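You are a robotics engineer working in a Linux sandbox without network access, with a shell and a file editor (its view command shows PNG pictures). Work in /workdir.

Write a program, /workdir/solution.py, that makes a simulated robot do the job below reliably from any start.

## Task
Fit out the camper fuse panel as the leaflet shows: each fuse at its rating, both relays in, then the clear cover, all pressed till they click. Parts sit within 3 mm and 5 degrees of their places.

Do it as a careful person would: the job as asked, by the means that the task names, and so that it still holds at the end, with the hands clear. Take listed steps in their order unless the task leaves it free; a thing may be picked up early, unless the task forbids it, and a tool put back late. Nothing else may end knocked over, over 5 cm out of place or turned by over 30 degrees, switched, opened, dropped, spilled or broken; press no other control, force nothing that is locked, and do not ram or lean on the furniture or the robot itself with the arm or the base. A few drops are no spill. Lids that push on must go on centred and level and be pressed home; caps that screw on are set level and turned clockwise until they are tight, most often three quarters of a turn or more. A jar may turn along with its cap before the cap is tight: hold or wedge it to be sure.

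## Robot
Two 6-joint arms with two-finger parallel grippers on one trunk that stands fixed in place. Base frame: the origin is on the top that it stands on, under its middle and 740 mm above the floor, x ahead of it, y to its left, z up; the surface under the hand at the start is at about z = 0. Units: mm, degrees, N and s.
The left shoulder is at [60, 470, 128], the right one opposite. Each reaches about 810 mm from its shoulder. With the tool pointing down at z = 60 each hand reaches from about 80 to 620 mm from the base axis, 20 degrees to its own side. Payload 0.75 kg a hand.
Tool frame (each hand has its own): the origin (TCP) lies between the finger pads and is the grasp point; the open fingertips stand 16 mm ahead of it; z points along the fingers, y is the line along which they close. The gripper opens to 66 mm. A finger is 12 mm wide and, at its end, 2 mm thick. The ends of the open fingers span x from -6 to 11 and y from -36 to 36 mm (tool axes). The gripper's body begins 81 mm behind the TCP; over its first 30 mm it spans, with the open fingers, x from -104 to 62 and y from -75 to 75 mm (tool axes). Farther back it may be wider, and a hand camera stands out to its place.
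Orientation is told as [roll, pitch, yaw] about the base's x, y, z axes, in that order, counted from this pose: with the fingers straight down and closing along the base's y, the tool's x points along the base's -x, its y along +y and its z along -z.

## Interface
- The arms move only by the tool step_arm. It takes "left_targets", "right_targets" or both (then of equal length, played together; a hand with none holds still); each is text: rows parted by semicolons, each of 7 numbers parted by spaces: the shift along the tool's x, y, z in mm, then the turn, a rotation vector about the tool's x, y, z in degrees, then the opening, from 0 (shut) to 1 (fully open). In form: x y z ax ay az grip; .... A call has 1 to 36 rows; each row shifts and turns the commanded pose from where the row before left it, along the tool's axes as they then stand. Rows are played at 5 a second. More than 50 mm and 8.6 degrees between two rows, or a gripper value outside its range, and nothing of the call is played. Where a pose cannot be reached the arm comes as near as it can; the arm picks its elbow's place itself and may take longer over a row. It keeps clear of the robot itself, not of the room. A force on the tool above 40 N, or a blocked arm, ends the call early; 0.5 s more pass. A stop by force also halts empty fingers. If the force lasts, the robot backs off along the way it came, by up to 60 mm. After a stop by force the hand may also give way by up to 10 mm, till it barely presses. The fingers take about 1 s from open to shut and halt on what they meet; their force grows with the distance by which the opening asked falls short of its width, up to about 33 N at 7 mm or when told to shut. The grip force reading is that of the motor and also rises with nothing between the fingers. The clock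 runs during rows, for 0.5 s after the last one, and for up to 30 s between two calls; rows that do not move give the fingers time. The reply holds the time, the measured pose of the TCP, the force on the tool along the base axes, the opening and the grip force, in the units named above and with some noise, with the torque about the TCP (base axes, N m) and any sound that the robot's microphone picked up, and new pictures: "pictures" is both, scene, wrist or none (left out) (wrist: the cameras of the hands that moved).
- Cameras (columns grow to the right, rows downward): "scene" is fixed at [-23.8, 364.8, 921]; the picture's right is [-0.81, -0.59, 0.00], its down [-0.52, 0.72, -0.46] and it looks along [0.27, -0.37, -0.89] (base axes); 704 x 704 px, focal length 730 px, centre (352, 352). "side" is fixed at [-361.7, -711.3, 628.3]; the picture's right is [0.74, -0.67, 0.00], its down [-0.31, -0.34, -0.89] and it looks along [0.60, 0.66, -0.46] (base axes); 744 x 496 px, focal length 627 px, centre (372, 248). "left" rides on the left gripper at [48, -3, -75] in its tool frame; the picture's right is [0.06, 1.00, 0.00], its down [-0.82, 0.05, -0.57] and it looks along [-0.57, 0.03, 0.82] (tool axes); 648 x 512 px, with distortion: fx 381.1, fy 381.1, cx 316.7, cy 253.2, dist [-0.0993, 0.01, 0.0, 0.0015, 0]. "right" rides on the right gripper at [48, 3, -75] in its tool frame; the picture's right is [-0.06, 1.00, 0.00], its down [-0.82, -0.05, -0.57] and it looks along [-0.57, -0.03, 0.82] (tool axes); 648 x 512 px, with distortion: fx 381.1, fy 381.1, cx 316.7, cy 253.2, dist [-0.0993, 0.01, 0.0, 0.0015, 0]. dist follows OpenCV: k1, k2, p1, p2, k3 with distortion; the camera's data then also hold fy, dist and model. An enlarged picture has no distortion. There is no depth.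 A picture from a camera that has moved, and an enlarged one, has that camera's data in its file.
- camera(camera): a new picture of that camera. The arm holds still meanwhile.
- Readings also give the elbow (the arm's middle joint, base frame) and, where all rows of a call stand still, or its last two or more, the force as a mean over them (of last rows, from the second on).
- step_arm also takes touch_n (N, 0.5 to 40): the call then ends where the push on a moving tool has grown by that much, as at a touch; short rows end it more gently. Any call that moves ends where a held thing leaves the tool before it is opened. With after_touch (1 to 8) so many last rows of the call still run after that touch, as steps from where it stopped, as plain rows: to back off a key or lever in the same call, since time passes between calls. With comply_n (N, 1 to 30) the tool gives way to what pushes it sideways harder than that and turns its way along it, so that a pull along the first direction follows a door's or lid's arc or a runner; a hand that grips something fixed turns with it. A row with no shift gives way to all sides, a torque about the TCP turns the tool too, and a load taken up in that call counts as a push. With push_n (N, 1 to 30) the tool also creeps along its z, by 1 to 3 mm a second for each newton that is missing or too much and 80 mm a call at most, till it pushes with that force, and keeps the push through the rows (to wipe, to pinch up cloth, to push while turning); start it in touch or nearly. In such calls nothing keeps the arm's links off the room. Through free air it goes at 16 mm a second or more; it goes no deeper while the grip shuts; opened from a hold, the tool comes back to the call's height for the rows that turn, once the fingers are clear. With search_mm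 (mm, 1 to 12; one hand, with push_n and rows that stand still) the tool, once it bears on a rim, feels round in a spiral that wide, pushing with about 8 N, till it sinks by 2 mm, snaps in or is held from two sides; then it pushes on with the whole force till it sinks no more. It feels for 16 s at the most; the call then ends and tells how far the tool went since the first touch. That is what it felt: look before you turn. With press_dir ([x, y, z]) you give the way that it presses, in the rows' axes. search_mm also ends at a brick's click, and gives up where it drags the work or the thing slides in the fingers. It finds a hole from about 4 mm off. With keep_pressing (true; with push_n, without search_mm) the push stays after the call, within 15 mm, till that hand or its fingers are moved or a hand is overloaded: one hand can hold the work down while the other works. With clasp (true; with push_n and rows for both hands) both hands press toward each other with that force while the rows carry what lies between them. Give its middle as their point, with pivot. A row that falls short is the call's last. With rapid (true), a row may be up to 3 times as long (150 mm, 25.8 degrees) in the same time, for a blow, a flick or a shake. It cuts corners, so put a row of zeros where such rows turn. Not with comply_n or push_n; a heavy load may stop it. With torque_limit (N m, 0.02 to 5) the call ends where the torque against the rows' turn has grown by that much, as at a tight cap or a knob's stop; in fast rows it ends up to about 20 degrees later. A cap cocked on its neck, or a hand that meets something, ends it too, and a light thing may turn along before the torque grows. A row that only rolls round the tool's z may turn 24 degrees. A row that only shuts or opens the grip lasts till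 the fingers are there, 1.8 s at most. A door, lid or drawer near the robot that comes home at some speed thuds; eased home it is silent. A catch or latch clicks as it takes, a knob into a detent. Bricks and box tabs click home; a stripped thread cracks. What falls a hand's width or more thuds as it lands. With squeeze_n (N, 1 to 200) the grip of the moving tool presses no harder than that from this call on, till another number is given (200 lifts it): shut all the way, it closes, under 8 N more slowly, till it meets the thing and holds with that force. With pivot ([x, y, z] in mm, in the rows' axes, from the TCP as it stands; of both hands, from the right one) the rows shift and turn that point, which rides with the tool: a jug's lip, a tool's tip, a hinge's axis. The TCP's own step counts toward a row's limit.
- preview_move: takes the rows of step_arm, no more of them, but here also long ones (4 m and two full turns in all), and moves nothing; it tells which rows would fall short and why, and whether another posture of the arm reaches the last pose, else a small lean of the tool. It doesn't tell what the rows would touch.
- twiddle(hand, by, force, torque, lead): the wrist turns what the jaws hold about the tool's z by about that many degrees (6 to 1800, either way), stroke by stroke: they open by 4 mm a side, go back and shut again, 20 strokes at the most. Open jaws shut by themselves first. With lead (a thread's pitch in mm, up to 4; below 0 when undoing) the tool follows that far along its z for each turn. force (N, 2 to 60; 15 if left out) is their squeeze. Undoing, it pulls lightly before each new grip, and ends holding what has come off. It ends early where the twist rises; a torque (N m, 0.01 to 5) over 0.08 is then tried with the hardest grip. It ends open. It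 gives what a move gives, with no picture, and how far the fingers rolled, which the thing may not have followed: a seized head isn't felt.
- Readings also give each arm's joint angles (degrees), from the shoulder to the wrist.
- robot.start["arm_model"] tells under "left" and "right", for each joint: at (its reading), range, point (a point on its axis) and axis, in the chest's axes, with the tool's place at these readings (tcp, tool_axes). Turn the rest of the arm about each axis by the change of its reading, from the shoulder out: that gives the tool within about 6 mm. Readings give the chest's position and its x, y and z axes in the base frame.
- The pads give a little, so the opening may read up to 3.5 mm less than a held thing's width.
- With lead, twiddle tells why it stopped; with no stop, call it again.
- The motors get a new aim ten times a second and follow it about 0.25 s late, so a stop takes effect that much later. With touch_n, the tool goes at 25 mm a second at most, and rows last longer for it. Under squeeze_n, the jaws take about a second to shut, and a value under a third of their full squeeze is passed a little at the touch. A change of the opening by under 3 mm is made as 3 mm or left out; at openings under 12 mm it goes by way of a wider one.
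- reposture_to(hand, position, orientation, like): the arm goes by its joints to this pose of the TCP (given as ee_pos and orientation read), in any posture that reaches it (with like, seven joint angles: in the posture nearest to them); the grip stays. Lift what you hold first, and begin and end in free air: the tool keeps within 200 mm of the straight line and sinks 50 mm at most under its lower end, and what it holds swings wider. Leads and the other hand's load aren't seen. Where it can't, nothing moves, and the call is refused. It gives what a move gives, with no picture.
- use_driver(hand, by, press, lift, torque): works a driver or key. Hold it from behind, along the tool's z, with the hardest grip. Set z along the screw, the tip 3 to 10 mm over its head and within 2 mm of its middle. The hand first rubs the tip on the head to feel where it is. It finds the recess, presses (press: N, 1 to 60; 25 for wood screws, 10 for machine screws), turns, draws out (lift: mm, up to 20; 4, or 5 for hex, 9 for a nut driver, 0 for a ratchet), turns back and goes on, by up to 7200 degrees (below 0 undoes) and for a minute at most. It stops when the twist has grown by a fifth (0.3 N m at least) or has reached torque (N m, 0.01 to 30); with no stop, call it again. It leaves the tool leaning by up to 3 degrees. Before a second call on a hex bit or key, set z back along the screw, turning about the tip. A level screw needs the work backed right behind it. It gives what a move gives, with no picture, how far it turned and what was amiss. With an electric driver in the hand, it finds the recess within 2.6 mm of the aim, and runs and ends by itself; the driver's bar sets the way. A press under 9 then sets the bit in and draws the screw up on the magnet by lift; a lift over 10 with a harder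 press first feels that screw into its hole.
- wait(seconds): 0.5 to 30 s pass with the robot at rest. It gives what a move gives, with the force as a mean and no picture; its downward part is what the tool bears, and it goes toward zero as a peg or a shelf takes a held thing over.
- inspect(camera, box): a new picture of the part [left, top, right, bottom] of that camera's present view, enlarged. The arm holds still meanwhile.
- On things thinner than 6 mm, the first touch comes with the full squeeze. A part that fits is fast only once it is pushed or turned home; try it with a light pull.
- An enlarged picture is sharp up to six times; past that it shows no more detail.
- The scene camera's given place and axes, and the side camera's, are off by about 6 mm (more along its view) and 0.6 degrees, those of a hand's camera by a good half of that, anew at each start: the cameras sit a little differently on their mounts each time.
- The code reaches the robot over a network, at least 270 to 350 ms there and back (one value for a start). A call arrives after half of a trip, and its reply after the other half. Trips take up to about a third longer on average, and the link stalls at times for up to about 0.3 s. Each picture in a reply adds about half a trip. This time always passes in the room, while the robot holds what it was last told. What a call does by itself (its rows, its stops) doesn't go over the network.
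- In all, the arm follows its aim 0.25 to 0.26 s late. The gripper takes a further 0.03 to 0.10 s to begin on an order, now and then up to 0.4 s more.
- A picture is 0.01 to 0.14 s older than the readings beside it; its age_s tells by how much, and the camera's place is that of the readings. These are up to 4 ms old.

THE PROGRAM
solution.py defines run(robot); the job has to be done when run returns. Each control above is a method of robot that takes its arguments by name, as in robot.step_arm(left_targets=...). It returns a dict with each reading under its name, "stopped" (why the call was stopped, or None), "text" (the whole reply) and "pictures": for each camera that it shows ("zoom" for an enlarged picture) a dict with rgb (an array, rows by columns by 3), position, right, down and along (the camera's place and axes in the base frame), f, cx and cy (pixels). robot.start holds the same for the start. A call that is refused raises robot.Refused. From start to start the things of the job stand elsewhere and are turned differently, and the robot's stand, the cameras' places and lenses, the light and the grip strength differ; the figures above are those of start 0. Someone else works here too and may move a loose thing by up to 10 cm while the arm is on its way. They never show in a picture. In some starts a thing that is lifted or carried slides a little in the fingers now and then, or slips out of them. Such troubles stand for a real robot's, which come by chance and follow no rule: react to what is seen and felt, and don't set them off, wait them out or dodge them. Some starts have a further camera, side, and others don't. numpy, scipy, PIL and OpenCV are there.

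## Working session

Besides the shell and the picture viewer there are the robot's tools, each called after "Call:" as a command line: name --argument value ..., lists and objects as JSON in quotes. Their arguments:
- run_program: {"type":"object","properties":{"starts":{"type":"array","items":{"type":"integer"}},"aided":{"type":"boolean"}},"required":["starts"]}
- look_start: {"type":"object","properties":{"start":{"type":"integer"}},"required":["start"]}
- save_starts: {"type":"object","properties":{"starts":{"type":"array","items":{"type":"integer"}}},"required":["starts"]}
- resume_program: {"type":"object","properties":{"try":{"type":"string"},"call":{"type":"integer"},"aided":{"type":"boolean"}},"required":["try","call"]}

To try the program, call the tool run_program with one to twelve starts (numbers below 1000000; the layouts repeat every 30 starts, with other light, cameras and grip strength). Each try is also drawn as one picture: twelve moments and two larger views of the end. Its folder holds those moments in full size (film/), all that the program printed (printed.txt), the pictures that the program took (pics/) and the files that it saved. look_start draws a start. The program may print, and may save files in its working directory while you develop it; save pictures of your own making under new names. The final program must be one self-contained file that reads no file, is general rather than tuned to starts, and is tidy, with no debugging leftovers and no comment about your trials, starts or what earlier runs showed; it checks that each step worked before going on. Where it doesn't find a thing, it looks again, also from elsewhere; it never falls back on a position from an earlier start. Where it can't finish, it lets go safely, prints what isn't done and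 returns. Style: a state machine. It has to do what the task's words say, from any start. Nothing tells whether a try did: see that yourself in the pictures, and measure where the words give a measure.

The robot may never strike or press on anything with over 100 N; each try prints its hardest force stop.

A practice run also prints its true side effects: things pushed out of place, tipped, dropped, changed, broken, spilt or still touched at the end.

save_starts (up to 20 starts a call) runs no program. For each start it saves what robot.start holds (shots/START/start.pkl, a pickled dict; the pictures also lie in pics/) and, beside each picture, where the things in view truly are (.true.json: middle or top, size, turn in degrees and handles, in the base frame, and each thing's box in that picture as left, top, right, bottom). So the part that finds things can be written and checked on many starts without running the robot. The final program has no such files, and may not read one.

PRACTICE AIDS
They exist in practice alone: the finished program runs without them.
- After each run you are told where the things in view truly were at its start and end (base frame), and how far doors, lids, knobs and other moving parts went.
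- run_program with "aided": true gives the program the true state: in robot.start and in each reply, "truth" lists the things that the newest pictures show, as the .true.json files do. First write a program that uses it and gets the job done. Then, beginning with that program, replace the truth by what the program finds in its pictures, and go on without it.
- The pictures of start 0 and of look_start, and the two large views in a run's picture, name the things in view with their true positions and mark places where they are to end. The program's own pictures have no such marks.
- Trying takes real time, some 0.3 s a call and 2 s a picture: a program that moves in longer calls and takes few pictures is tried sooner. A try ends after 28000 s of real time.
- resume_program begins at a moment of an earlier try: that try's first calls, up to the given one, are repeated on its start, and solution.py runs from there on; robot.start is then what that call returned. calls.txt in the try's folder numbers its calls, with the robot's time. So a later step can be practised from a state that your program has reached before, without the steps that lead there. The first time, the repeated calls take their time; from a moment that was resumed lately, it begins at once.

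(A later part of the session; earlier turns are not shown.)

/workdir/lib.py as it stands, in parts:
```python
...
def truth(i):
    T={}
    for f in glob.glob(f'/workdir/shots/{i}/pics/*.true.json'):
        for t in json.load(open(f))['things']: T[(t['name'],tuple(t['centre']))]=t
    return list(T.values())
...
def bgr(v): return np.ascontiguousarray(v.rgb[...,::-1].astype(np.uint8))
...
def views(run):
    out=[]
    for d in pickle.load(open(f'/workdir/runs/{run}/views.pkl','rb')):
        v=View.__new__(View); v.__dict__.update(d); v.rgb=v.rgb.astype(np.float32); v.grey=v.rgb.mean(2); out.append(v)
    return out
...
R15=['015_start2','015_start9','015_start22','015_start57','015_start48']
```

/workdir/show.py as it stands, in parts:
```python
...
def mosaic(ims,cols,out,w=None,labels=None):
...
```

```bash
cd /workdir; cat src/c_panel.py src/d_shape.py src/h_kin.py
```

```text
# ---------------------------------------------------------------------------
# The panel. Its axes: x to the terminals, y toward the first fuse, z up from the bench
# ---------------------------------------------------------------------------
DECK_Z = 29.0
LABEL_Z = DECK_Z - 8.2
FUSE_Y = [103.0, 72.0, 41.0, 10.0, -21.0]
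RELAY_Y = [-60.0, -100.0]
LABEL = np.array([(x, y, LABEL_Z) for x, y in
                  ((-40.6, -125.15), (-25.4, -125.15), (-25.4, 125.15), (-40.6, 125.15))])
SLOT_SIZES = [(10.7, 3.8), (9.1, 3.8), (3.8, 9.1)]
RELAY_PINS = [(1.0, 8.4, 1), (1.0, -8.4, 1), (-7.8, 0.0, 1), (9.0, 0.0, 2)]
SLOTS = [(x, y, 0) for y in FUSE_Y for x in (-8.35, 8.35)]
SLOTS += [(x, y + dy, kind) for y in RELAY_Y for x, dy, kind in RELAY_PINS]
SLOT_POINTS = np.array([(x, y, DECK_Z) for x, y, _ in SLOTS])


def slot_template(size, scale, softness):
    """The light rim of a slot, as seen from above."""
    x, y = (np.arange(-n, n + 1) / scale for n in ((np.array(size) / 2 + 1.3) * scale).astype(int))

    def fill(inset):
        return np.outer(*(np.clip((s / 2 - inset - abs(v)) * scale + 0.5, 0, 1)
                          for s, v in zip(size, (x, y))))
    return blur((fill(0) - fill(0.85)).astype(np.float32), softness * scale)


def find_slots(view, pose, reach, scale):
    """Each slot's match with its rim, over a square of this reach round its expected place."""
    steps = int(reach * scale)
    mm_per_pixel = norm((inv(view.pose) @ pose)[:3, 3]) / view.focal[0]
    templates = [slot_template(size, scale, max(0.3, 0.8 * mm_per_pixel)) for size in SLOT_SIZES]
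    maps = []
    for x, y, kind in SLOTS:
        template = templates[kind]
        xs, ys = (np.arange(-n, n + 1) / scale for n in np.array(template.shape) // 2 + steps)
        patch, shown = view.plan(view.grey, pose, x + xs, y + ys, DECK_Z)
        match = cv2.matchTemplate(patch, template, cv2.TM_CCOEFF_NORMED)
        contrast = cv2.matchTemplate(patch, template - template.mean(), cv2.TM_CCORR)
        contrast /= template.var() * template.size
        lost = cv2.matchTemplate((~shown).astype(np.float32), np.ones_like(template), cv2.TM_CCORR)
        maps.append(np.where((lost < 0.5) & (contrast > 25), match, 0))
    return np.array(maps)


def track_panel(view, guess, reach=12.0, sigma=(4, 4, 4, 15, 15, 15)):
    """The panel's pose from a guess within `reach`; with it the slots seen and the firmness."""
    maps = np.maximum(find_slots(view, guess, reach, 2) - 0.3, 0)
    votes = sum(cv2.dilate(m, np.ones((5, 5))) + 0.2 * m for m in maps)
    best = np.array(np.unravel_index(votes.argmax(), votes.shape))
    pose = guess @ shift(*((best - votes.shape[0] // 2) / 2))
    edge_points, edge_directions = outline_points(LABEL, 5.0, 2.0)
    pixels_per_mm = view.focal[0] / norm((inv(view.pose) @ pose)[:3, 3])
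    for span, scale, least in ((3.5, 3, 0.55), (1.5, 5, 0.65), (0.8, 6, 0.7)):
        seen, targets = [], []
        for i, match in enumerate(find_slots(view, pose, span, scale)):
            r, c = np.array(np.unravel_index(match[1:-1, 1:-1].argmax(),
                                             np.array(match.shape) - 2)) + 1
            if match[r, c] > least and match[r - 1:r + 2, c - 1:c + 2].min() > 0:
                offset = np.array([r + peak_offset(*match[r - 1:r + 2, c]),
                                   c + peak_offset(*match[r, c - 1:c + 2])]) - len(match) // 2
                seen.append(i)
                targets.append(view.pixels(pose, SLOT_POINTS[i] + np.r_[offset / scale, 0]))
        pixels, normals, values, shown = cross_profiles(
            view, view.grey, pose, edge_points, edge_directions,
            int(max(4, 0.8 * span * pixels_per_mm)), LABEL.mean(0))
        offsets, good = best_steps(values[:, :-2] - values[:, 2:], shown, 35)
        if len(seen) < 2 or good.sum() < 8:
            return None
        points = np.vstack([np.repeat(SLOT_POINTS[seen], 2, axis=0), edge_points[good]])
        targets = np.vstack([np.repeat(targets, 2, axis=0),
                             (pixels + offsets[:, None] * normals)[good]])
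        normals = np.vstack([np.tile(np.eye(2), (len(seen), 1)), normals[good]])
        weights = np.r_[np.ones(2 * len(seen)), np.full(good.sum(), 0.3)]
        pose, error, firmness = solve_pose(view, pose, points, targets, normals, guess, sigma,
                                           0.25 * span, weights)
    if np.median(abs(error)) > 0.5 or np.median(abs(error[:2 * len(seen)])) > 0.6:
        return None
    return pose, seen, firmness


def panel_guesses(view, count=3):
    """Likely poses of the panel anywhere on the bench, by its white strip on a black body."""
    cell = 2.0
    light = np.log(blur(view.rgb.min(axis=2), 0.7) + 15)
    x, y = np.meshgrid(np.arange(-44, 27, cell), np.arange(-134, 135, cell), indexing="ij")
    strip = (x > LABEL[0, 0]) & (x < LABEL[1, 0]) & (abs(y) < LABEL[2, 1])
    template = blur(strip.astype(np.float32), 0.7)
    xs, ys = np.arange(-260, 261, cell), np.arange(-460, 461, cell)
    found = []
    for yaw in range(-60, 61, 2):
        grid = flat(330, -50, yaw)
        image, shown = view.plan(light, grid, xs, ys, LABEL_Z)
        image[~shown] = np.median(light)
        match = cv2.matchTemplate(image, template, cv2.TM_CCOEFF_NORMED)
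        contrast = cv2.matchTemplate(image, template - template.mean(), cv2.TM_CCORR)
        match *= np.clip(contrast / (template.var() * template.size), 0, 1)
        r, c = np.unravel_index(match.argmax(), match.shape)
        found.append((match[r, c], grid @ shift(xs[r] - x[0, 0], ys[c] - y[0, 0])))
    found.sort(key=lambda item: -item[0])
    return [pose for score, pose in found[:count] if score > 0.35]


# ---------------------------------------------------------------------------
# Parts as sets of rounded boxes, and fitting their outline to pictures
# ---------------------------------------------------------------------------
def box_outline(low, high, radius, eye, spacing):
    """Points on the outline of a rounded box as seen from `eye`, and their edges' directions."""
    low, high = np.add(low, radius), np.subtract(high, radius)
    points, directions = [], []
    for axis in range(3):
        i, j = (axis + 1) % 3, (axis + 2) % 3
        for si, sj in itertools.product((-1, 1), repeat=2):
            corner = np.zeros(3)
            corner[i], corner[j] = (low, high)[si > 0][i], (low, high)[sj > 0][j]
            sight = eye - corner
            if (si * sight[i] > 0) == (sj * sight[j] > 0):
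                continue
            outward = np.cross(np.eye(3)[axis], sight)
            outward *= np.sign(outward[i] * si + outward[j] * sj) / norm(outward)
            count = max(1, int((high[axis] - low[axis]) / spacing))
            steps = low[axis] + (high[axis] - low[axis]) * (np.arange(count) + 0.5) / count
            points.append(corner + radius * outward + np.outer(steps, np.eye(3)[axis]))
            directions.append(np.tile(np.eye(3)[axis], (count, 1)))
    return np.vstack(points), np.vstack(directions)


def crosses_box(points, eye, low, high):
    """Whether the lines of sight through the points pass through a box."""
    rays = points - eye
    rays[abs(rays) < 1e-9] = 1e-9
    ends = np.sort([(np.array(low) - eye) / rays, (np.array(high) - eye) / rays], axis=0)
    return ends[0].max(axis=1) < ends[1].min(axis=1)


def shape_outline(boxes, view, pose, spacing):
    """Outline points of a set of boxes, their edges' directions and their boxes' middles."""
    eye = (inv(pose) @ view.pose)[:3, 3]
    found = []
    for box in boxes:
        points, directions = box_outline(*box, eye, spacing)
        free = np.ones(len(points), bool)
        for other in boxes:
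            if other is not box:
                free &= ~crosses_box(points, eye, other[0], other[1])
        middle = np.tile(np.add(box[0], box[1]) / 2, (len(points), 1))
        found.append(np.hstack([points, directions, middle])[free])
    return np.split(np.vstack(found), 3, axis=1)


def fit_outline(view, image, boxes, pose, sigma, reaches, least):
    """Fits a shape that is lighter than its ground in `image`; the reaches are in mm.

    Returns its pose, and the share of its outline in view that lies on edges.
    """
    prior = pose
    pixels_per_mm = view.focal[0] / norm((inv(view.pose) @ pose)[:3, 3])
    for reach in reaches:
        reach = max(3, int(reach * pixels_per_mm))
        points, directions, middles = shape_outline(boxes, view, pose, 1.0)
        pixels, normals, values, shown = cross_profiles(view, image, pose, points, directions,
                                                        reach, middles)
        offsets, good = best_steps(values[:, :-2] - values[:, 2:], shown, least)
        if good.sum() < 12:
            return prior, 0.0
        pose, error, _ = solve_pose(view, pose, points[good],
                                    (pixels + offsets[:, None] * normals)[good], normals[good],
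                                    prior, sigma, 0.12 * reach)
    close = abs(error) < max(1.0, 0.2 * pixels_per_mm)
    return pose, close.sum() / max(shown[:, reach].sum(), 0.5 * len(points))

# ---------------------------------------------------------------------------
# The arm's geometry
# ---------------------------------------------------------------------------
def turn_y(angle):
    c, s = np.cos(np.radians(angle)), np.sin(np.radians(angle))
    return np.array([[c, 0, s], [0, 1, 0], [-s, 0, c]])


def turn_z(angle):
    c, s = np.cos(np.radians(angle)), np.sin(np.radians(angle))
    return np.array([[c, -s, 0], [s, c, 0], [0, 0, 1]])


class Linkage:
    """Six joints: waist, shoulder, elbow, and a wrist whose three axes meet."""

    def __init__(self, model, chest):
        moving = [i for i, (low, high) in enumerate(model["range"]) if high > low]
        self.moving = moving
        self.limits = np.array(model["range"])[moving]
        points = np.array(model["point"])[moving] + chest
        self.sense = np.sign(model["axis"][0][2])
        self.shoulder = points[1]
        self.upper, self.fore = norm(points[2] - points[1]), norm(points[4] - points[2])
        self.hand = norm(model["tcp"] + np.array(chest) - points[4])
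        rise = np.degrees(np.arccos((points[2] - points[1])[2] / self.upper))
        waist = np.radians(self.sense * model["at"][0])
        ahead = (points[2] - points[1])[:2] @ [np.cos(waist), np.sin(waist)]
        self.crook = np.copysign(rise, ahead) - model["at"][1]

    def chain(self, q):
        """The tool's pose, and each joint's place and axis."""
        waist = turn_z(self.sense * q[0])
        fore = waist @ turn_y(q[1] + q[2])
        rolled = fore @ turn_z(self.sense * q[3])
        tool = rolled @ turn_y(q[4]) @ turn_z(self.sense * q[5])
        elbow = self.shoulder + (waist @ turn_y(q[1] + self.crook))[:, 2] * self.upper
        wrist = elbow + fore[:, 2] * self.fore
        places = np.array([self.shoulder, self.shoulder, elbow, wrist, wrist, wrist])
        axes = np.array([self.sense * waist[:, 2], waist[:, 1], waist[:, 1],
                         self.sense * fore[:, 2], rolled[:, 1], self.sense * tool[:, 2]])
        return frame(tool, wrist + tool[:, 2] * self.hand), places, axes

    def pose(self, q):
        return self.chain(q)[0]

    def joints(self, pose, margin=0.0, longest=598.0, strict=True):
        """The joint angles for a tool pose, elbow up; None where it is out of reach."""
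        x, y, z = pose[:3, 3] - pose[:3, 2] * self.hand - self.shoulder
        span = np.sqrt(x * x + y * y + z * z)
        if strict and not 150 < span < longest:
            return None
        waist = np.degrees(np.arctan2(y, x))
        lean = np.degrees(np.arctan2(np.hypot(x, y), z))
        a, b = self.upper, self.fore
        span = min(span, a + b - 3)
        upper = lean - np.degrees(np.arccos((a * a + span * span - b * b) / (2 * a * span)))
        fore = lean + np.degrees(np.arccos((b * b + span * span - a * a) / (2 * b * span)))
        rest = (turn_z(waist) @ turn_y(fore)).T @ pose[:3, :3]
        roll, pitch, spin = np.degrees([np.arctan2(rest[1, 2], rest[0, 2]),
                                        np.arccos(np.clip(rest[2, 2], -1, 1)),
                                        np.arctan2(rest[2, 1], -rest[2, 0])])
        q = np.array([self.sense * waist, upper - self.crook, fore - upper + self.crook,
                      self.sense * roll, pitch, self.sense * spin])
        within = (q > self.limits[:, 0] + margin).all() and (q < self.limits[:, 1] - margin).all()
        return q if within or not strict else None


def read_pose(reply, side):
    turn = Rotation.from_euler("xyz", reply[side + "_orientation"], degrees=True).as_matrix()
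    return frame(turn @ TOOL_DOWN, reply[side + "_ee_pos"])


def tool_pose(point, yaw, tilt=0.0):
    """The tool pointing down at this yaw; a tilt above 0 lowers the hand camera's side."""
    return frame(turn_z(yaw) @ TOOL_DOWN @ turn_y(-tilt), point)
```

```bash
cd /workdir; cat src/i_arm.py src/j_room.py
```

```text
# ---------------------------------------------------------------------------
# An arm: what its readings are off by, and moves that allow for its friction
# ---------------------------------------------------------------------------
FULL_OPENING = 66.0
# Edges of the finger on the +y side, from its inner face: tip, inner back, outer front.
FINGER_EDGES = np.array([[(11.3, 0.1, 16.2), (-1.6, 0.0, 16.0)],
                         [(-1.6, 0.0, 16.0), (-16.6, 4.2, -24.8)],
                         [(9.4, 4.7, 10.0), (15.4, 17.75, -20.0)]])
KNUCKLE = np.array([(21, 8, -52), (21, 120, -52), (-35, 9, -75), (-35, 120, -75)])
OFFSET_SIGMA = np.array([2.0, 0.4, 0.4, 4.0, 3.0, 3.0])
MOUNT_SIGMA = np.array([0.3, 0.3, 0.3, 3.0, 3.0, 4.0])
FINGER_MOUNT_SIGMA = np.array([0.3, 0.3, 0.3, 0.4, 0.3, 0.6])
STAND_SIGMA = np.array([0.15, 0.15, 0.15, 1.0, 1.0, 1.0])
JOINT_FRICTION = np.array([0.12, 0.8, 0.42, 0.05, 0.2, 0.15])


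class Halted(Exception):
    """A move through what should have been free air was stopped."""


class Arm:
    def __init__(self, robot, side):
        self.robot, self.side = robot, side
        start = robot.start
        self.linkage = Linkage(start["arm_model"][side], start["chest position"])
        self.reply = start
        self.command = read_pose(start, side)
        self.opening = FULL_OPENING
        self.lens = inv(self.command) @ View(start["pictures"][side]).told
        self.offsets = np.zeros(6)
        self.mount, self.mount_prior = np.zeros(6), (np.zeros(6), MOUNT_SIGMA)
        self.stand = np.zeros(6)
        self.lag = {1: JOINT_FRICTION.copy(), -1: -JOINT_FRICTION}
        self.sightings = []

    # --- where it is -------------------------------------------------------
    def angles(self, pose):
        return self.linkage.joints(pose, strict=False)

    def true_pose(self, q):
        return untwist(self.stand) @ self.linkage.pose(q + self.offsets)

    def joints_for(self, pose, **limits):
        """The readings at which the tool truly has this pose; None if out of reach."""
        q = self.linkage.joints(inv(untwist(self.stand)) @ pose, **limits)
        return None if q is None else q - self.offsets

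    @property
    def q(self):
        return self.angles(read_pose(self.reply, self.side))

    @property
    def pose(self):
        return self.true_pose(self.q)

    @property
    def width(self):
        return self.reply[self.side + "_grip_width"]

    @property
    def force(self):
        return np.array(self.reply[self.side + "_force"])

    @property
    def camera(self):
        return untwist(self.mount) @ self.lens

    def place_view(self, view):
        """Gives a picture of this hand its camera's true pose, and marks the fingers in it."""
        view.q = self.angles(view.told @ inv(self.lens))
        view.tool = self.true_pose(view.q)
        view.pose = view.tool @ self.camera
        view.hidden[:] = 0
        for side in (-1, 1):
            finger = view.tool @ np.diag([1.0, side, 1.0, 1.0]) @ shift(y=view.width / 2)
            margin = view.focal[0] * 0.012
            view.hide(finger, np.vstack([FINGER_EDGES.reshape(-1, 3), (21.8, 31.7, -52)]), margin)
            view.hide(finger, np.vstack([FINGER_EDGES[1], KNUCKLE]) + [0, 1, 0], margin)
        return view

    def look(self, box=None):
        if box is None:
            picture = self.robot.camera(camera=self.side)["pictures"][self.side]
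        else:
            box = [int(round(edge)) for edge in box]
            picture = self.robot.inspect(camera=self.side, box=box)["pictures"]["zoom"]
        view = View(picture)
        view.width = self.width
        return self.place_view(view)

    def find_fingers(self, views):
        """Learns how the camera sits on its mount from the open fingers' outline."""
        image = np.max([np.log(view.grey + 20) for view in views], axis=0)
        points, directions, middles = [], [], []
        for side in (-1, 1):
            edges = (FINGER_EDGES + [0, views[0].width / 2, 0]) * [1, side, 1]
            for (a, b), count in zip(edges, (6, 10, 10)):
                points += list(a + np.outer(np.linspace(0.15, 0.85, count), b - a))
                directions += [(b - a) / norm(b - a)] * count
                middles += [edges.mean((0, 1))] * count
        points, directions, middles = map(np.array, (points, directions, middles))
        view = copy.copy(views[0])
        view.pose, view.hidden = np.eye(4), np.zeros_like(view.hidden)
        pose = np.eye(4)
        for reach in (40, 25, 12, 6, 4):
            pixels, normals, values, shown = cross_profiles(view, image, inv(self.lens) @ pose,
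                                                            points, directions, reach, middles)
            offsets, good = best_steps(values[:, 2:] - values[:, :-2], shown, 0.25)
            view.pose = self.lens
            pose, error, _ = solve_pose(view, pose, points[good],
                                        (pixels + offsets[:, None] * normals)[good], normals[good],
                                        np.eye(4), MOUNT_SIGMA, reach * 0.15)
            view.pose = np.eye(4)
        if (abs(error) < 0.7).sum() > 0.7 * len(points):
            self.mount = twist(inv(pose))
            self.mount_prior = (self.mount.copy(), FINGER_MOUNT_SIGMA)

    # --- moving ------------------------------------------------------------
    def send(self, poses, hold=0, **options):
        """Plays a path of commanded poses, then `hold` still rows."""
        grip = float(np.clip(self.opening / FULL_OPENING, 0, 1))
        steps = []
        for pose in poses:
            step = twist(inv(self.command) @ pose)
            parts = int(max(norm(step[:3]) / 8.0, norm(step[3:]) / 45.0)) + 1
            path = [self.command @ untwist(step * i / parts) for i in range(parts + 1)]
            steps += [twist(inv(a) @ b) for a, b in zip(path, path[1:])]
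            self.command = pose
        steps += [np.zeros(6)] * hold
        for first in range(0, len(steps), 36):
            rows = ";".join(" ".join(f"{value:.3f}" for value in (*step[3:], *step[:3], grip))
                            for step in steps[first:first + 36])
            self.reply = self.robot.step_arm(**{self.side + "_targets": rows}, **options)
            if self.reply["stopped"]:
                self.command = read_pose(self.reply, self.side)
                break
        return self.reply

    def follow(self, path, hold=1, **options):
        """Goes through joint readings, leading each joint by what it has been seen to lag."""
        begin = self.q
        lead = self.angles(self.command) - begin
        poses, turning_point, heading = [], begin.copy(), np.zeros(6)
        for q in path:
            moved = abs(q - turning_point) > 0.04
            heading[moved] = np.sign(q - turning_point)[moved]
            turning_point[moved] = q[moved]
            wanted = np.where(heading > 0, self.lag[1], np.where(heading < 0, self.lag[-1], lead))
            poses.append(self.linkage.pose(q + wanted))
        self.send(poses, hold, **options)
        if not self.reply["stopped"] and not options.keys() & {"touch_n", "push_n"}:
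            lag = self.angles(self.command) - self.q
            for sense in (1, -1):
                slid = (heading == sense) & (abs(self.q - begin) > 0.15)
                stuck = (heading == sense) & ~slid & (sense * (lag - self.lag[sense]) > 0)
                self.lag[sense] += np.where(slid, 0.7, 1.0 * stuck) * (lag - self.lag[sense])
        return self.reply

    def line(self, target, step=12.0):
        """Joint readings along the straight way to a true pose."""
        here = self.pose
        way = twist(inv(here) @ target)
        count = int(max(norm(way[3:]) / step, norm(way[:3]) / 5.0)) + 1
        return [self.joints_for(between(here, target, i / count), strict=False)
                for i in range(1, count + 1)]

    def move(self, target, step=12.0, **options):
        return self.follow(self.line(target, step), **options)

    def grip(self, opening, hold=2, **options):
        self.opening = opening
        return self.send([], hold, **options)


def calibrate(arms, panel):
    """Fits the arms' joint offsets and camera mounts, and the panel's pose, to all sightings."""
    arms = [arm for arm in arms if arm.sightings]

    def misfit(x):
        pose = flat(*x[:3])
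        terms = []
        for arm, own in zip(arms, x[3:].reshape(-1, 3, 6)):
            offsets, mount, stand = own
            camera, base = untwist(mount) @ arm.lens, inv(pose) @ untwist(stand)
            terms += [offsets / OFFSET_SIGMA, (mount - arm.mount_prior[0]) / arm.mount_prior[1],
                      stand / STAND_SIGMA]
            terms += [weight @ twist(inv(base @ arm.linkage.pose(q + offsets) @ camera @ seen))
                      for q, seen, weight in arm.sightings]
        return np.concatenate(terms)

    first = np.concatenate([[panel[0, 3], panel[1, 3], yaw_of(panel)]]
                           + [np.r_[arm.offsets, arm.mount, arm.stand] for arm in arms])
    x = least_squares(misfit, first, loss="soft_l1", f_scale=2.0, max_nfev=15, ftol=1e-4).x
    for arm, own in zip(arms, x[3:].reshape(-1, 3, 6)):
        arm.offsets, arm.mount, arm.stand = own.copy()
    return flat(*x[:3])


def sighting(view, pose, firmness):
    """What one picture tells of the panel: joint readings, pose in the camera, weight."""
    spread = 4 * inv(firmness) + np.diag([0.06, 0.1, 0.05, 0.25, 0.25, 0.25]) ** 2
    return view.q, inv(view.pose) @ pose, np.linalg.cholesky(inv(spread)).T


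# ---------------------------------------------------------------------------
# Keeping clear: the hand as points, and what stands in the room as blocks
# ---------------------------------------------------------------------------
# Sections of a finger: z, its x from and to, its thickness, and the room it is given.
FINGER_SECTIONS = [(16, -3, 11.5, 2, 0), (10, -6, 12, 4.7, 0), (2, -8, 13, 8.2, 0.5),
                   (-8, -11, 14, 12.5, 1), (-20, -16, 16, 18, 2), (-35, -22, 18, 24, 3),
                   (-52, -28, 22, 32, 4), (-68, -35, 22, 40, 5)]
PAD = np.array([4.9, 0.0, 8.0])
FINGERTIP = np.array([4.9, 0.0, 16.0])


def surface_points(low, high, spacing):
    axes = [np.linspace(a, b, int((b - a) / spacing) + 2) for a, b in zip(low, high)]
    points = np.array(list(itertools.product(*axes)))
    return points[((points == low) | (points == high)).any(axis=1)]


@functools.lru_cache(maxsize=None)
def hand_points(opening):
    """Points on the hand in the tool's axes, each with the room it needs as a fourth number."""
    fingers = [(x, side * (opening / 2 + y), z, room)
               for z, back, front, thickness, room in FINGER_SECTIONS for side in (-1, 1)
               for x in np.linspace(back, front, 3) for y in (0, thickness)]
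    body = np.vstack([surface_points((-104, -75, -111), (62, 75, -81), 31),
                      surface_points((-104, -35, -160), (62, 35, -130), 60),
                      surface_points((-35, -35, -235), (35, 35, -190), 80)])
    return np.vstack([fingers, np.c_[body, np.full(len(body), 7.0)]])


class Blocks:
    """Obstacles, each given by a pose and its low and high corner."""

    def __init__(self, blocks):
        poses, low, high = (np.array(column, float) for column in zip(*blocks))
        self.turns = poses[:, :3, :3]
        self.middles = poses[:, :3, 3] + np.einsum("nij,nj->ni", self.turns, (low + high) / 2)
        self.halves = (high - low) / 2

    def gaps(self, points):
        """Each point's distance from the nearest block; below 0 inside one."""
        beyond = abs((points - self.middles[:, None]) @ self.turns) - self.halves[:, None]
        return (norm(np.maximum(beyond, 0), axis=2) + np.minimum(beyond.max(axis=2), 0)).min(0)

    def room_for(self, pose, points):
        return (self.gaps(apply(pose, points[:, :3])) - points[:, 3]).min()
```

```bash
cd /workdir; cat dev.py e.py lib.py mk.sh show.py
```

```text
import pickle,os
np.set_printoptions(suppress=True,precision=2,linewidth=170)
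PAN={0:(350,-50),1:(400,-100),2:(350,-50),3:(350,-100),4:(350,-100),5:(350,-150),6:(350,-100),7:(400,-100),8:(400,-150),9:(400,-100),10:(350,0),11:(400,-50),12:(400,-50),13:(400,-50),14:(400,-50),15:(350,-50),16:(400,-50),17:(400,0),18:(400,-100),19:(350,-50),20:(400,0),21:(400,-50),22:(400,-50),23:(400,-150),24:(400,-100),25:(400,-50),26:(400,0),27:(400,0),28:(400,-100),29:(400,-50)}
def startno():
    return int(os.getcwd().split('start')[-1].split('_')[0].split('-')[0])
VIEWS=[]
def keep(tag,v,**k):
    w=copy.copy(v); w.rgb=v.rgb.astype(np.uint8); w.grey=None; w.tag=tag; w.__dict__.update(k); VIEWS.append(w.__dict__); return v
def say(tag,a,target=None):
    r=a.reply; P=a.pose
    extra=[l for l in r['text'].split('\n') if not l.startswith(('t:','left_','right_','left j','right j','chest','pict'))]
    print(tag,a.side[0],'t',r['t'],'p',P[:3,3],*(('err',P[:3,3]-target[:3,3],rotvec(P@inv(target))) if target is not None else ()),'F',r[a.side+'_force'],'w',a.width,r[a.side+'_grasp_force'],r['stopped'] or '',extra or '')
def swing(a,B):
    q0=a.q;q1=a.joints_for(B,strict=False);n=int(abs(q1-q0).max()/5)+3
    a.follow([q0+(q1-q0)*i/n for i in range(1,n+1)])
def settle(a,B,n=4,tol=.5,tag='settle',ztol=1.5):
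    for i in range(n):
        a.move(B); say(tag,a,B); e=a.pose[:3,3]-B[:3,3]
        if norm(e[:2])<tol and abs(e[2])<ztol: break
def devcal(robot,sides=('right','left')):
    A={h:Arm(robot,h) for h in('left','right')}; panel=flat(*PAN[startno()%30],0); px,py=panel[:2,3]
    park={'left':tool_pose([250,380,260],-20),'right':tool_pose([250,-400,260],20)}
    for h in sides:
        a=A[h];swing(A['left' if h=='right' else 'right'],park['left' if h=='right' else 'right']);vs=[];s=1 if h=='left' else -1
        for P in(tool_pose([px-60,py+s*60,200],0,0),tool_pose([px-20,py+s*60,150],-s*90,0),tool_pose([px-40,py+s*140,150],-s*80,25),tool_pose([px-130,py+s*30,160],0,25),tool_pose([px-20,py+s*70,170],s*70,-15)):
            if a.joints_for(P) is None: print('unreach');continue
            swing(a,P); v=a.look(); vs.append(v); best=None
            for dx,dy in((0,0),(0,20),(0,-20),(20,0),(-20,0)):
                x=track_panel(v,panel@shift(dx,dy),18,(8,8,8,30,30,30))
                if x and (best is None or len(x[1])>len(best[1])): best=x
                if best and len(best[1])>=12: break
            if best and len(best[1])>=8:
                a.sightings.append(sighting(v,best[0],best[2])); e=twist(inv(panel)@best[0]); panel=calibrate(A.values(),panel); print('cal',h,len(best[1]),e,twist(panel))
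            else: print('cal fail')
            keep('cal',v,side=h)
        print(a.mount); a.find_fingers(vs); print(a.mount); panel=calibrate(A.values(),panel); print(h,a.offsets,a.mount,a.stand,twist(panel))
    return A,panel,park
def dump(A,**k):
    pickle.dump(VIEWS,open('views.pkl','wb'))
    pickle.dump(({h:{n:(v if n!='linkage' else v.__dict__) for n,v in a.__dict__.items() if n not in('robot','reply')} for h,a in A.items()},k),open('state.pkl','wb'))
def restore(robot,run):
    S,k=pickle.load(open(f'/workdir/runs/{run}/state.pkl','rb'));A={}
    for h,d in S.items():
        a=Arm.__new__(Arm);a.__dict__.update(d);a.linkage=Linkage.__new__(Linkage);a.linkage.__dict__.update(d['linkage']);a.robot=robot;a.reply=robot.start;A[h]=a
    return A,k
def tru(r,name): return [t for t in r.get('truth',[]) if name in t['name']]
FUSE=[((-14,-3.72,0),(14,3.72,20),.5),((-14.5,-4.45,18.8),(14.5,4.45,21.4),1.0)]
def greenness(v): return np.clip(v.rgb[...,1]-.55*(v.rgb[...,0]+v.rgb[...,2])-.15*v.rgb[...,0],0,None)
def extra(r): return [l for l in r['text'].split('\n') if not l.startswith(('t:','left_','right_','left j','right j','chest','pict')) and l] or ''
def inhand(a,H):
    v=a.look([190,90,450,295]); v.hidden[:]=0
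    P,q=fit_outline(v,greenness(v),FUSE,v.tool@H,(10,10,10,8,8,8),(4,2.5,1.5,.8,.4,.3),6)
    return inv(v.tool)@P,q
def seepanel(a,panel,H,boxes=FUSE):
    v=a.look(); v.hide(v.tool@H,corners((-16,-5,-14),(16,5,23)),3)
    x=track_panel(v,panel,4,(1,1,1,3,3,3))
    keep('sp',v,side=a.side,H=H,panel=panel)
    return (x[0],len(x[1])) if x else (panel,0)
def aim(a,point,dist,yaw,tilt,pixel=(-.0,-.36)):
    T=tool_pose([0,0,0],yaw,tilt); C=T@a.camera; ray=np.r_[pixel,1]; ray=C[:3,:3]@ray/norm(ray)
    return shift(*(np.array(point)-ray*dist-C[:3,3]))@T
def bestaim(a,point,dist,yaws=range(-180,180,30),tilts=(0,15,30,-15),ok=lambda T:True):
    c=[]
    for y in yaws:
        for t in tilts:
            T=aim(a,point,dist,y,t); q=a.joints_for(T,margin=5,longest=590)
            if q is not None and ok(T): c.append((abs(q-a.q).max()+abs(t)*2,T))
    return min(c,key=lambda x:x[0])[1] if c else None
def parkpose(a):
    s=1 if a.side=='left' else -1
    return tool_pose([300,s*470,260],0)
def run(robot):
    A={h:Arm(robot,h) for h in('left','right')}; panel=flat(*PAN[startno()%30],0); px,py=panel[:2,3]
    T=truth_all(robot)
    lf=[t for t in T if t['name']=='leaflet'][0]
    B=Blocks([(flat(*lf['centre'][:2],lf['yaw']+90)@shift(-96.5)@frame((0,26.6,0)),(-10,-220,0),(150,220,300)),(np.eye(4),(-900,-900,-100),(900,900,55)),(np.eye(4),(-50,-50,0),(50,50,900))])
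    ok=lambda P:B.room_for(P,hand_points(66))>10
    for h in('left','right'): swing(A[h],parkpose(A[h]))
    keep('scene',View(robot.camera(camera='scene')['pictures']['scene']),side='scene')
    for h in('left','right'):
        a=A[h]; s=1 if h=='left' else -1; vs=[]
        y=200 if s>0 else -270
        poses=[tool_pose([260,y,300],0,-15),tool_pose([325,y,310],0,0)]
        for yaw,tilt,dy,d in((-s*90,0,50,230),(-s*70,25,30,200),(0,20,20,230),(s*60,-15,60,220)):
            P=None
            for sh in (0,40,80,120):
                P=aim(a,(px,py+s*(dy+sh),29),d,yaw,tilt)
                if a.joints_for(P,margin=4,longest=592) is not None and ok(P): break
                P=None
            if P is None: print('no view',h,yaw)
            else: poses.append(P)
        for i,P in enumerate(poses):
            swing(a,P); v=a.look(); vs.append(v); best=None
            for dx,dy in((0,0),(0,20),(0,-20),(20,0),(-20,0),(20,20),(-20,-20),(20,-20),(-20,20)):
                x=track_panel(v,panel@shift(dx,dy),18,(8,8,8,30,30,30))
                if x and (best is None or len(x[1])>len(best[1])): best=x
                if best and len(best[1])>=10: break
            if best and len(best[1])>=6:
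                a.sightings.append(sighting(v,best[0],best[2])); e=twist(inv(panel)@best[0]); panel=calibrate(A.values(),panel); print('cal',h,len(best[1]),e)
            else: print('cal fail',h,i)
            keep('high' if i<2 else 'cal',v,side=h)
        a.find_fingers(vs); panel=calibrate(A.values(),panel); print(h,a.offsets,a.mount,twist(panel))
        if h=='left':
            for n in('yellow','green'):
                f=[t for t in T if n in t['name']][0]; P=bestaim(a,f['centre'],170,ok=ok)
                if P is not None: swing(a,P); keep('fuse',a.look(),side=h)
            swing(a,parkpose(a))
    for t in T:
        if t['name']=='cube relay':
            P=bestaim(a,t['centre'],170,ok=ok)
            if P is not None: swing(a,P); keep('relay',a.look(),side=h); keep('relayz',a.look([210,20,430,200]),side=h)
    c=[t for t in T if 'cover' in t['name']][0]
    for d,ys in((300,(0,180)),(220,(90,-90))):
        P=bestaim(a,c['centre'],d,yaws=[c['yaw']+90+y for y in ys],ok=ok)
        if P is not None: swing(a,P); keep('cover',a.look(),side=h)
    a.send([],1)
    dump(A,panel=panel,T=T)
def truth_all(robot):
    import glob,json
    T={}
    for f in glob.glob(f'/workdir/shots/{startno()%30}/pics/*.true.json'):
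        for t in json.load(open(f))['things']: T[(t['name'],tuple(t['centre']))]=t
    return list(T.values())
import glob,pickle,json,os,sys,time
for _f in sorted(glob.glob('/workdir/src/[a-y]_*.py')): exec(compile(open(_f).read(),_f,'exec'))
from show import mosaic
np.set_printoptions(suppress=True,precision=2,linewidth=170)
def start(i): return pickle.load(open(f'/workdir/shots/{i}/start.pkl','rb'))
def truth(i):
    T={}
    for f in glob.glob(f'/workdir/shots/{i}/pics/*.true.json'):
        for t in json.load(open(f))['things']: T[(t['name'],tuple(t['centre']))]=t
    return list(T.values())
def loadpic(f):
    p={k:(np.array(v) if isinstance(v,list) else v) for k,v in json.load(open(f[:-4]+'.json')).items()}; p['rgb']=cv2.imread(f)[...,::-1].copy(); return p
def bgr(v): return np.ascontiguousarray(v.rgb[...,::-1].astype(np.uint8))
def drawpts(im,uv,c=(0,0,255),r=1):
    for p in np.reshape(uv,(-1,2)):
        if abs(p).max()<5000: cv2.circle(im,tuple(int(x) for x in np.rint(p*16)),r*16,c,-1,cv2.LINE_AA,4)
PAN={0:(350,-50),1:(400,-100),2:(350,-50),3:(350,-100),4:(350,-100),5:(350,-150),6:(350,-100),7:(400,-100),8:(400,-150),9:(400,-100),10:(350,0),11:(400,-50),12:(400,-50),13:(400,-50),14:(400,-50),15:(350,-50),16:(400,-50),17:(400,0),18:(400,-100),19:(350,-50),20:(400,0),21:(400,-50),22:(400,-50),23:(400,-150),24:(400,-100),25:(400,-50),26:(400,0),27:(400,0),28:(400,-100),29:(400,-50)}
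def views(run):
    out=[]
    for d in pickle.load(open(f'/workdir/runs/{run}/views.pkl','rb')):
        v=View.__new__(View); v.__dict__.update(d); v.rgb=v.rgb.astype(np.float32); v.grey=v.rgb.mean(2); out.append(v)
    return out
def state(run): return pickle.load(open(f'/workdir/runs/{run}/state.pkl','rb'))
R15=['015_start2','015_start9','015_start22','015_start57','015_start48']
cat src/[a-y]_*.py dev.py ${1:-e.py} > solution.py
import sys,cv2,numpy as np
def mosaic(ims,cols,out,w=None,labels=None):
    ims=[cv2.imread(i) if isinstance(i,str) else i for i in ims]
    if w: ims=[cv2.resize(i,None,fx=w/max(i.shape[:2]),fy=w/max(i.shape[:2]),interpolation=cv2.INTER_AREA) for i in ims]
    H=max(i.shape[0] for i in ims);W=max(i.shape[1] for i in ims)
    rows=(len(ims)+cols-1)//cols
    M=np.zeros((rows*H,cols*W,3),np.uint8)
    for k,i in enumerate(ims):
        M[k//cols*H:k//cols*H+i.shape[0],k%cols*W:k%cols*W+i.shape[1]]=i
        if labels: cv2.putText(M,str(labels[k]),(k%cols*W+4,k//cols*H+16),0,.55,(0,0,255),2)
    cv2.imwrite(out,M)
if __name__=='__main__':
    mosaic(sys.argv[3:],int(sys.argv[1]),'v/a.png',int(sys.argv[2]) or None,[f.split('/')[-1][:-4] for f in sys.argv[3:]])
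```

View /workdir/start0/pics/000_scene.png

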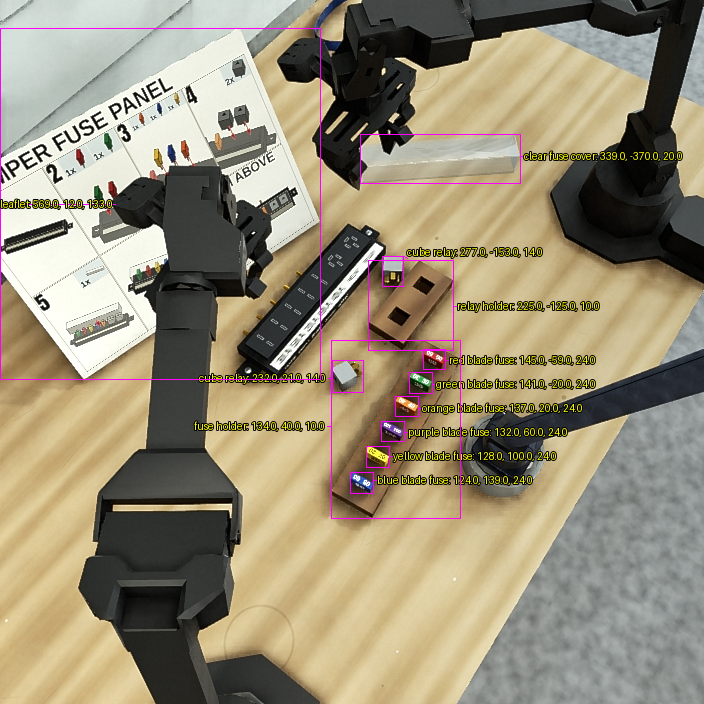

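```bash
cd /workdir; ls shots | head -50; ls shots/0/pics; python -c "
from lib import *
for t in truth(0): print({k:v for k,v in t.items() if k!='box'})
for i in range(30):
    T=truth(i)
    print(i,' | '.join(t['name'][:7]+str([int(round(x)) for x in t['centre']])+str(int(t.get('yaw',0))) for t in sorted(T,key=lambda t:t['name']) if any(k in t['name'] for k in('relay','cover','holder','leaflet','green'))))
"
```

```text
0
1
10
11
12
13
14
15
16
17
18
19
2
20
21
22
23
24
25
26
27
28
29
3
4
5
6
7
8
9
000_left.json
000_left.png
000_left.true.json
000_right.json
000_right.png
000_right.true.json
000_scene.json
000_scene.png
000_scene.true.json
000_side.json
000_side.png
000_side.true.json
{'name': 'blue blade fuse', 'centre': [124.0, 139.0, 24.0], 'size': [8.0, 29.0, 34.0], 'yaw': -84.0, 'tilt': 0, 'foot_top_z': [7.0, 42.0]}
{'name': 'yellow blade fuse', 'centre': [128.0, 100.0, 24.0], 'size': [8.0, 29.0, 34.0], 'yaw': -84.0, 'tilt': 0, 'foot_top_z': [7.0, 42.0]}
{'name': 'orange blade fuse', 'centre': [137.0, 20.0, 24.0], 'size': [8.0, 29.0, 34.0], 'yaw': -84.0, 'tilt': 0, 'foot_top_z': [7.0, 42.0]}
{'name': 'green blade fuse', 'centre': [141.0, -20.0, 24.0], 'size': [8.0, 29.0, 34.0], 'yaw': -84.0, 'tilt': 0, 'foot_top_z': [7.0, 42.0]}
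{'name': 'red blade fuse', 'centre': [145.0, -59.0, 24.0], 'size': [8.0, 29.0, 34.0], 'yaw': -84.0, 'tilt': 0, 'foot_top_z': [7.0, 42.0]}
{'name': 'cube relay', 'centre': [232.0, 21.0, 14.0], 'size': [28.0, 28.0, 36.0], 'yaw': -109.0, 'tilt': 90, 'foot_top_z': [0.0, 28.0]}
{'name': 'cube relay', 'centre': [277.0, -153.0, 14.0], 'size': [28.0, 28.0, 36.0], 'yaw': 125.0, 'tilt': 90, 'foot_top_z': [0.0, 28.0]}
{'name': 'clear fuse cover', 'centre': [339.0, -370.0, 20.0], 'size': [253.0, 47.0, 40.0], 'yaw': -139.0, 'tilt': 0, 'foot_top_z': [0.0, 40.0]}
{'name': 'relay holder', 'centre': [225.0, -125.0, 10.0], 'size': [130.0, 60.0, 20.0], 'yaw': -90.0, 'tilt': 0, 'foot_top_z': [0.0, 20.0]}
{'name': 'leaflet', 'centre': [569.0, 12.0, 133.0], 'size': [420.0, 193.0, 265.0], 'yaw': -104.0, 'tilt': 0, 'foot_top_z': [0.0, 265.0]}
{'name': 'purple blade fuse', 'centre': [132.0, 60.0, 24.0], 'size': [8.0, 29.0, 34.0], 'yaw': -84.0, 'tilt': 0, 'foot_top_z': [7.0, 42.0]}
{'name': 'fuse holder', 'centre': [134.0, 40.0, 10.0], 'size': [250.0, 60.0, 20.0], 'yaw': -84.0, 'tilt': 0, 'foot_top_z': [0.0, 20.0]}
0 clear f[339, -370, 20]-139 | cube re[232, 21, 14]-109 | cube re[277, -153, 14]125 | fuse ho[134, 40, 10]-84 | green b[141, -20, 24]-84 | leaflet[569, 12, 133]-104 | relay h[225, -125, 10]-90
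1 clear f[407, -389, 20]-126 | cube re[158, -43, 14]-34 | cube re[168, -107, 14]30 | fuse ho[277, 60, 10]-97 | green b[269, 0, 24]-97 | leaflet[567, 83, 133]-87 | relay h[275, -175, 10]-90
2 clear f[364, -304, 20]11 | cube re[98, -79, 14]173 | cube re[178, -279, 14]57 | fuse ho[209, 162, 10]-109 | green b[189, 106, 24]-109 | leaflet[589, -21, 133]-87 | relay h[225, -125, 10]-90
3 clear f[428, -399, 20]5 | cube re[170, -56, 14]-44 | cube re[284, -213, 14]86 | fuse ho[246, 119, 10]-93 | green b[243, 59, 24]-93 | leaflet[572, -43, 133]-77 | relay h[225, -175, 10]-90
4 clear f[358, -346, 20]12 | cube re[174, -163, 14]50 | cube re[162, -281, 14]99 | fuse ho[216, 45, 10]-118 | green b[188, -7, 24]-118 | leaflet[499, -60, 133]-92 | relay h[225, -175, 10]-90
5 clear f[463, -442, 20]96 | cube re[239, -90, 14]72 | cube re[132, -235, 14]66 | fuse ho[209, 74, 10]-81 | green b[219, 15, 24]-81 | leaflet[567, -15, 133]-76 | relay h[225, -225, 10]-90
6 clear f[384, -402, 20]-142 | cube re[139, -123, 14]-140 | cube re[210, -283, 14]-27 | fuse ho[169, 45, 10]-74 | green b[185, -13, 24]-74 | leaflet[589, -8, 133]-80 | relay h[225, -175, 10]-90
7 clear f[389, -368, 20]156 | cube re[334, -153, 14]42 | cube re[154, -93, 14]-171 | fuse ho[288, 46, 10]-108 | green b[270, -11, 24]-108 | leaflet[583, -53, 133]-85 | relay h[275, -175, 10]-90
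8 clear f[366, -480, 20]59 | cube re[167, -129, 14]-156 | cube re[208, -188, 14]-106 | fuse ho[248, 19, 10]-92 | green b[246, -41, 24]-92 | leaflet[584, 13, 133]-81 | relay h[275, -225, 10]-90
9 clear f[439, -407, 20]-89 | cube re[305, -53, 14]97 | cube re[335, -275, 14]136 | fuse ho[220, 36, 10]-101 | green b[209, -23, 24]-101 | leaflet[622, -70, 133]-82 | relay h[275, -175, 10]-90
10 clear f[306, -320, 20]0 | cube re[149, -54, 14]-39 | cube re[245, -200, 14]53 | fuse ho[251, 167, 10]-104 | green b[236, 109, 24]-104 | leaflet[614, 108, 133]-88 | relay h[225, -75, 10]-90
11 clear f[372, -347, 20]150 | cube re[283, 8, 14]-38 | cube re[361, -222, 14]-22 | fuse ho[155, 44, 10]-101 | green b[144, -15, 24]-101 | leaflet[572, 117, 133]-88 | relay h[275, -125, 10]-90
12 clear f[478, -305, 20]-170 | cube re[188, -185, 14]-134 | cube re[282, -278, 14]66 | fuse ho[303, 100, 10]-104 | green b[289, 42, 24]-104 | leaflet[626, 81, 133]-93 | relay h[275, -125, 10]-90
13 clear f[492, -367, 20]-19 | cube re[141, -96, 14]-89 | cube re[256, -237, 14]-28 | fuse ho[304, 140, 10]-98 | green b[296, 81, 24]-98 | leaflet[602, 63, 133]-99 | relay h[275, -125, 10]-90
14 clear f[365, -294, 20]1 | cube re[325, -35, 14]28 | cube re[356, -230, 14]-153 | fuse ho[205, 110, 10]-82 | green b[213, 51, 24]-82 | leaflet[610, 16, 133]-97 | relay h[275, -125, 10]-90
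15 clear f[319, -329, 20]3 | cube re[155, -101, 14]162 | cube re[276, 9, 14]-93 | fuse ho[193, 142, 10]-93 | green b[190, 82, 24]-93 | leaflet[506, -26, 133]-84 | relay h[225, -125, 10]-90
16 clear f[344, -401, 20]-28 | cube re[172, -53, 14]163 | cube re[171, -113, 14]63 | fuse ho[267, 115, 10]-123 | green b[234, 65, 24]-123 | leaflet[616, -99, 133]-88 | relay h[275, -125, 10]-90
17 clear f[357, -319, 20]163 | cube re[241, 24, 14]99 | cube re[333, -198, 14]-125 | fuse ho[243, 189, 10]-79 | green b[255, 130, 24]-79 | leaflet[609, 56, 133]-103 | relay h[275, -75, 10]-90
18 clear f[284, -422, 20]-93 | cube re[197, -77, 14]137 | cube re[301, -70, 14]-82 | fuse ho[275, 129, 10]-84 | green b[282, 69, 24]-84 | leaflet[632, 60, 133]-77 | relay h[275, -175, 10]-90
19 clear f[435, -378, 20]164 | cube re[124, -85, 14]-136 | cube re[320, -233, 14]-82 | fuse ho[238, 120, 10]-101 | green b[227, 61, 24]-101 | leaflet[541, -37, 133]-86 | relay h[225, -125, 10]-90
20 clear f[387, -332, 20]148 | cube re[192, -157, 14]124 | cube re[293, -206, 14]-29 | fuse ho[162, 75, 10]-73 | green b[180, 17, 24]-73 | leaflet[570, 11, 133]-94 | relay h[275, -75, 10]-90
21 clear f[454, -341, 20]150 | cube re[188, -147, 14]45 | cube re[215, -219, 14]-87 | fuse ho[271, 125, 10]-78 | green b[283, 67, 24]-78 | leaflet[642, -20, 133]-83 | relay h[275, -125, 10]-90
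22 clear f[419, -310, 20]-37 | cube re[119, -68, 14]-74 | cube re[275, -157, 27]-90 | fuse ho[291, 86, 10]-114 | green b[267, 31, 24]-114 | leaflet[584, 48, 133]-99 | relay h[275, -125, 10]-90
23 clear f[364, -367, 20]-176 | cube re[242, -120, 14]-75 | cube re[134, -221, 14]149 | fuse ho[274, 51, 10]-118 | green b[246, -2, 24]-118 | leaflet[621, -233, 133]-90 | relay h[275, -225, 10]-90
24 clear f[433, -383, 20]-110 | cube re[286, -74, 14]-80 | cube re[328, -224, 14]87 | fuse ho[332, 116, 10]-106 | green b[315, 59, 24]-106 | leaflet[669, -21, 133]-89 | relay h[276, -233, 10]-79
25 clear f[373, -380, 20]-103 | cube re[174, -54, 14]-26 | cube re[222, -228, 14]178 | fuse ho[233, 136, 10]-97 | green b[226, 76, 24]-97 | leaflet[553, 61, 133]-90 | relay h[275, -125, 10]-90
26 clear f[319, -326, 20]-66 | cube re[315, 42, 14]173 | cube re[334, -126, 14]-151 | fuse ho[146, 86, 10]-85 | green b[152, 26, 24]-85 | leaflet[635, 141, 133]-98 | relay h[275, -75, 10]-90
27 clear f[408, -285, 20]141 | cube re[284, 53, 14]78 | cube re[332, -128, 14]-121 | fuse ho[154, 74, 10]-87 | green b[157, 14, 24]-87 | leaflet[618, 47, 133]-86 | relay h[275, -75, 10]-90
28 clear f[328, -338, 20]9 | cube re[319, -39, 14]175 | cube re[189, -119, 14]-96 | fuse ho[208, 54, 10]-104 | green b[194, -4, 24]-104 | leaflet[585, 14, 133]-99 | relay h[275, -175, 10]-90
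29 clear f[486, -368, 20]-160 | cube re[173, -19, 14]-163 | cube re[420, -240, 14]116 | fuse ho[290, 120, 10]-98 | green b[282, 61, 24]-98 | leaflet[633, 51, 133]-91 | relay h[275, -125, 10]-90
```

```bash
cd /workdir; python -c "
from lib import *
for r in R15[:2]:
    V=views(r); print(r,[(v.tag,v.side[0]) for v in V])
    mosaic([bgr(v) for v in V],5,'v/m_%s.png'%r,400,[str(i)+v.tag+v.side[0] for i,v in enumerate(V)])
"
```

```text
015_start2 [('scene', 's'), ('high', 'l'), ('high', 'l'), ('cal', 'l'), ('cal', 'l'), ('cal', 'l'), ('cal', 'l'), ('fuse', 'l'), ('fuse', 'l'), ('high', 'r'), ('high', 'r'), ('cal', 'r'), ('cal', 'r'), ('cal', 'r'), ('cal', 'r'), ('relay', 'r'), ('relayz', 'r'), ('relay', 'r'), ('relayz', 'r'), ('cover', 'r'), ('cover', 'r')]
015_start9 [('scene', 's'), ('high', 'l'), ('high', 'l'), ('cal', 'l'), ('cal', 'l'), ('cal', 'l'), ('cal', 'l'), ('fuse', 'l'), ('fuse', 'l'), ('high', 'r'), ('high', 'r'), ('cal', 'r'), ('cal', 'r'), ('cal', 'r'), ('cal', 'r'), ('relay', 'r'), ('relayz', 'r'), ('relay', 'r'), ('relayz', 'r'), ('cover', 'r'), ('cover', 'r')]
```

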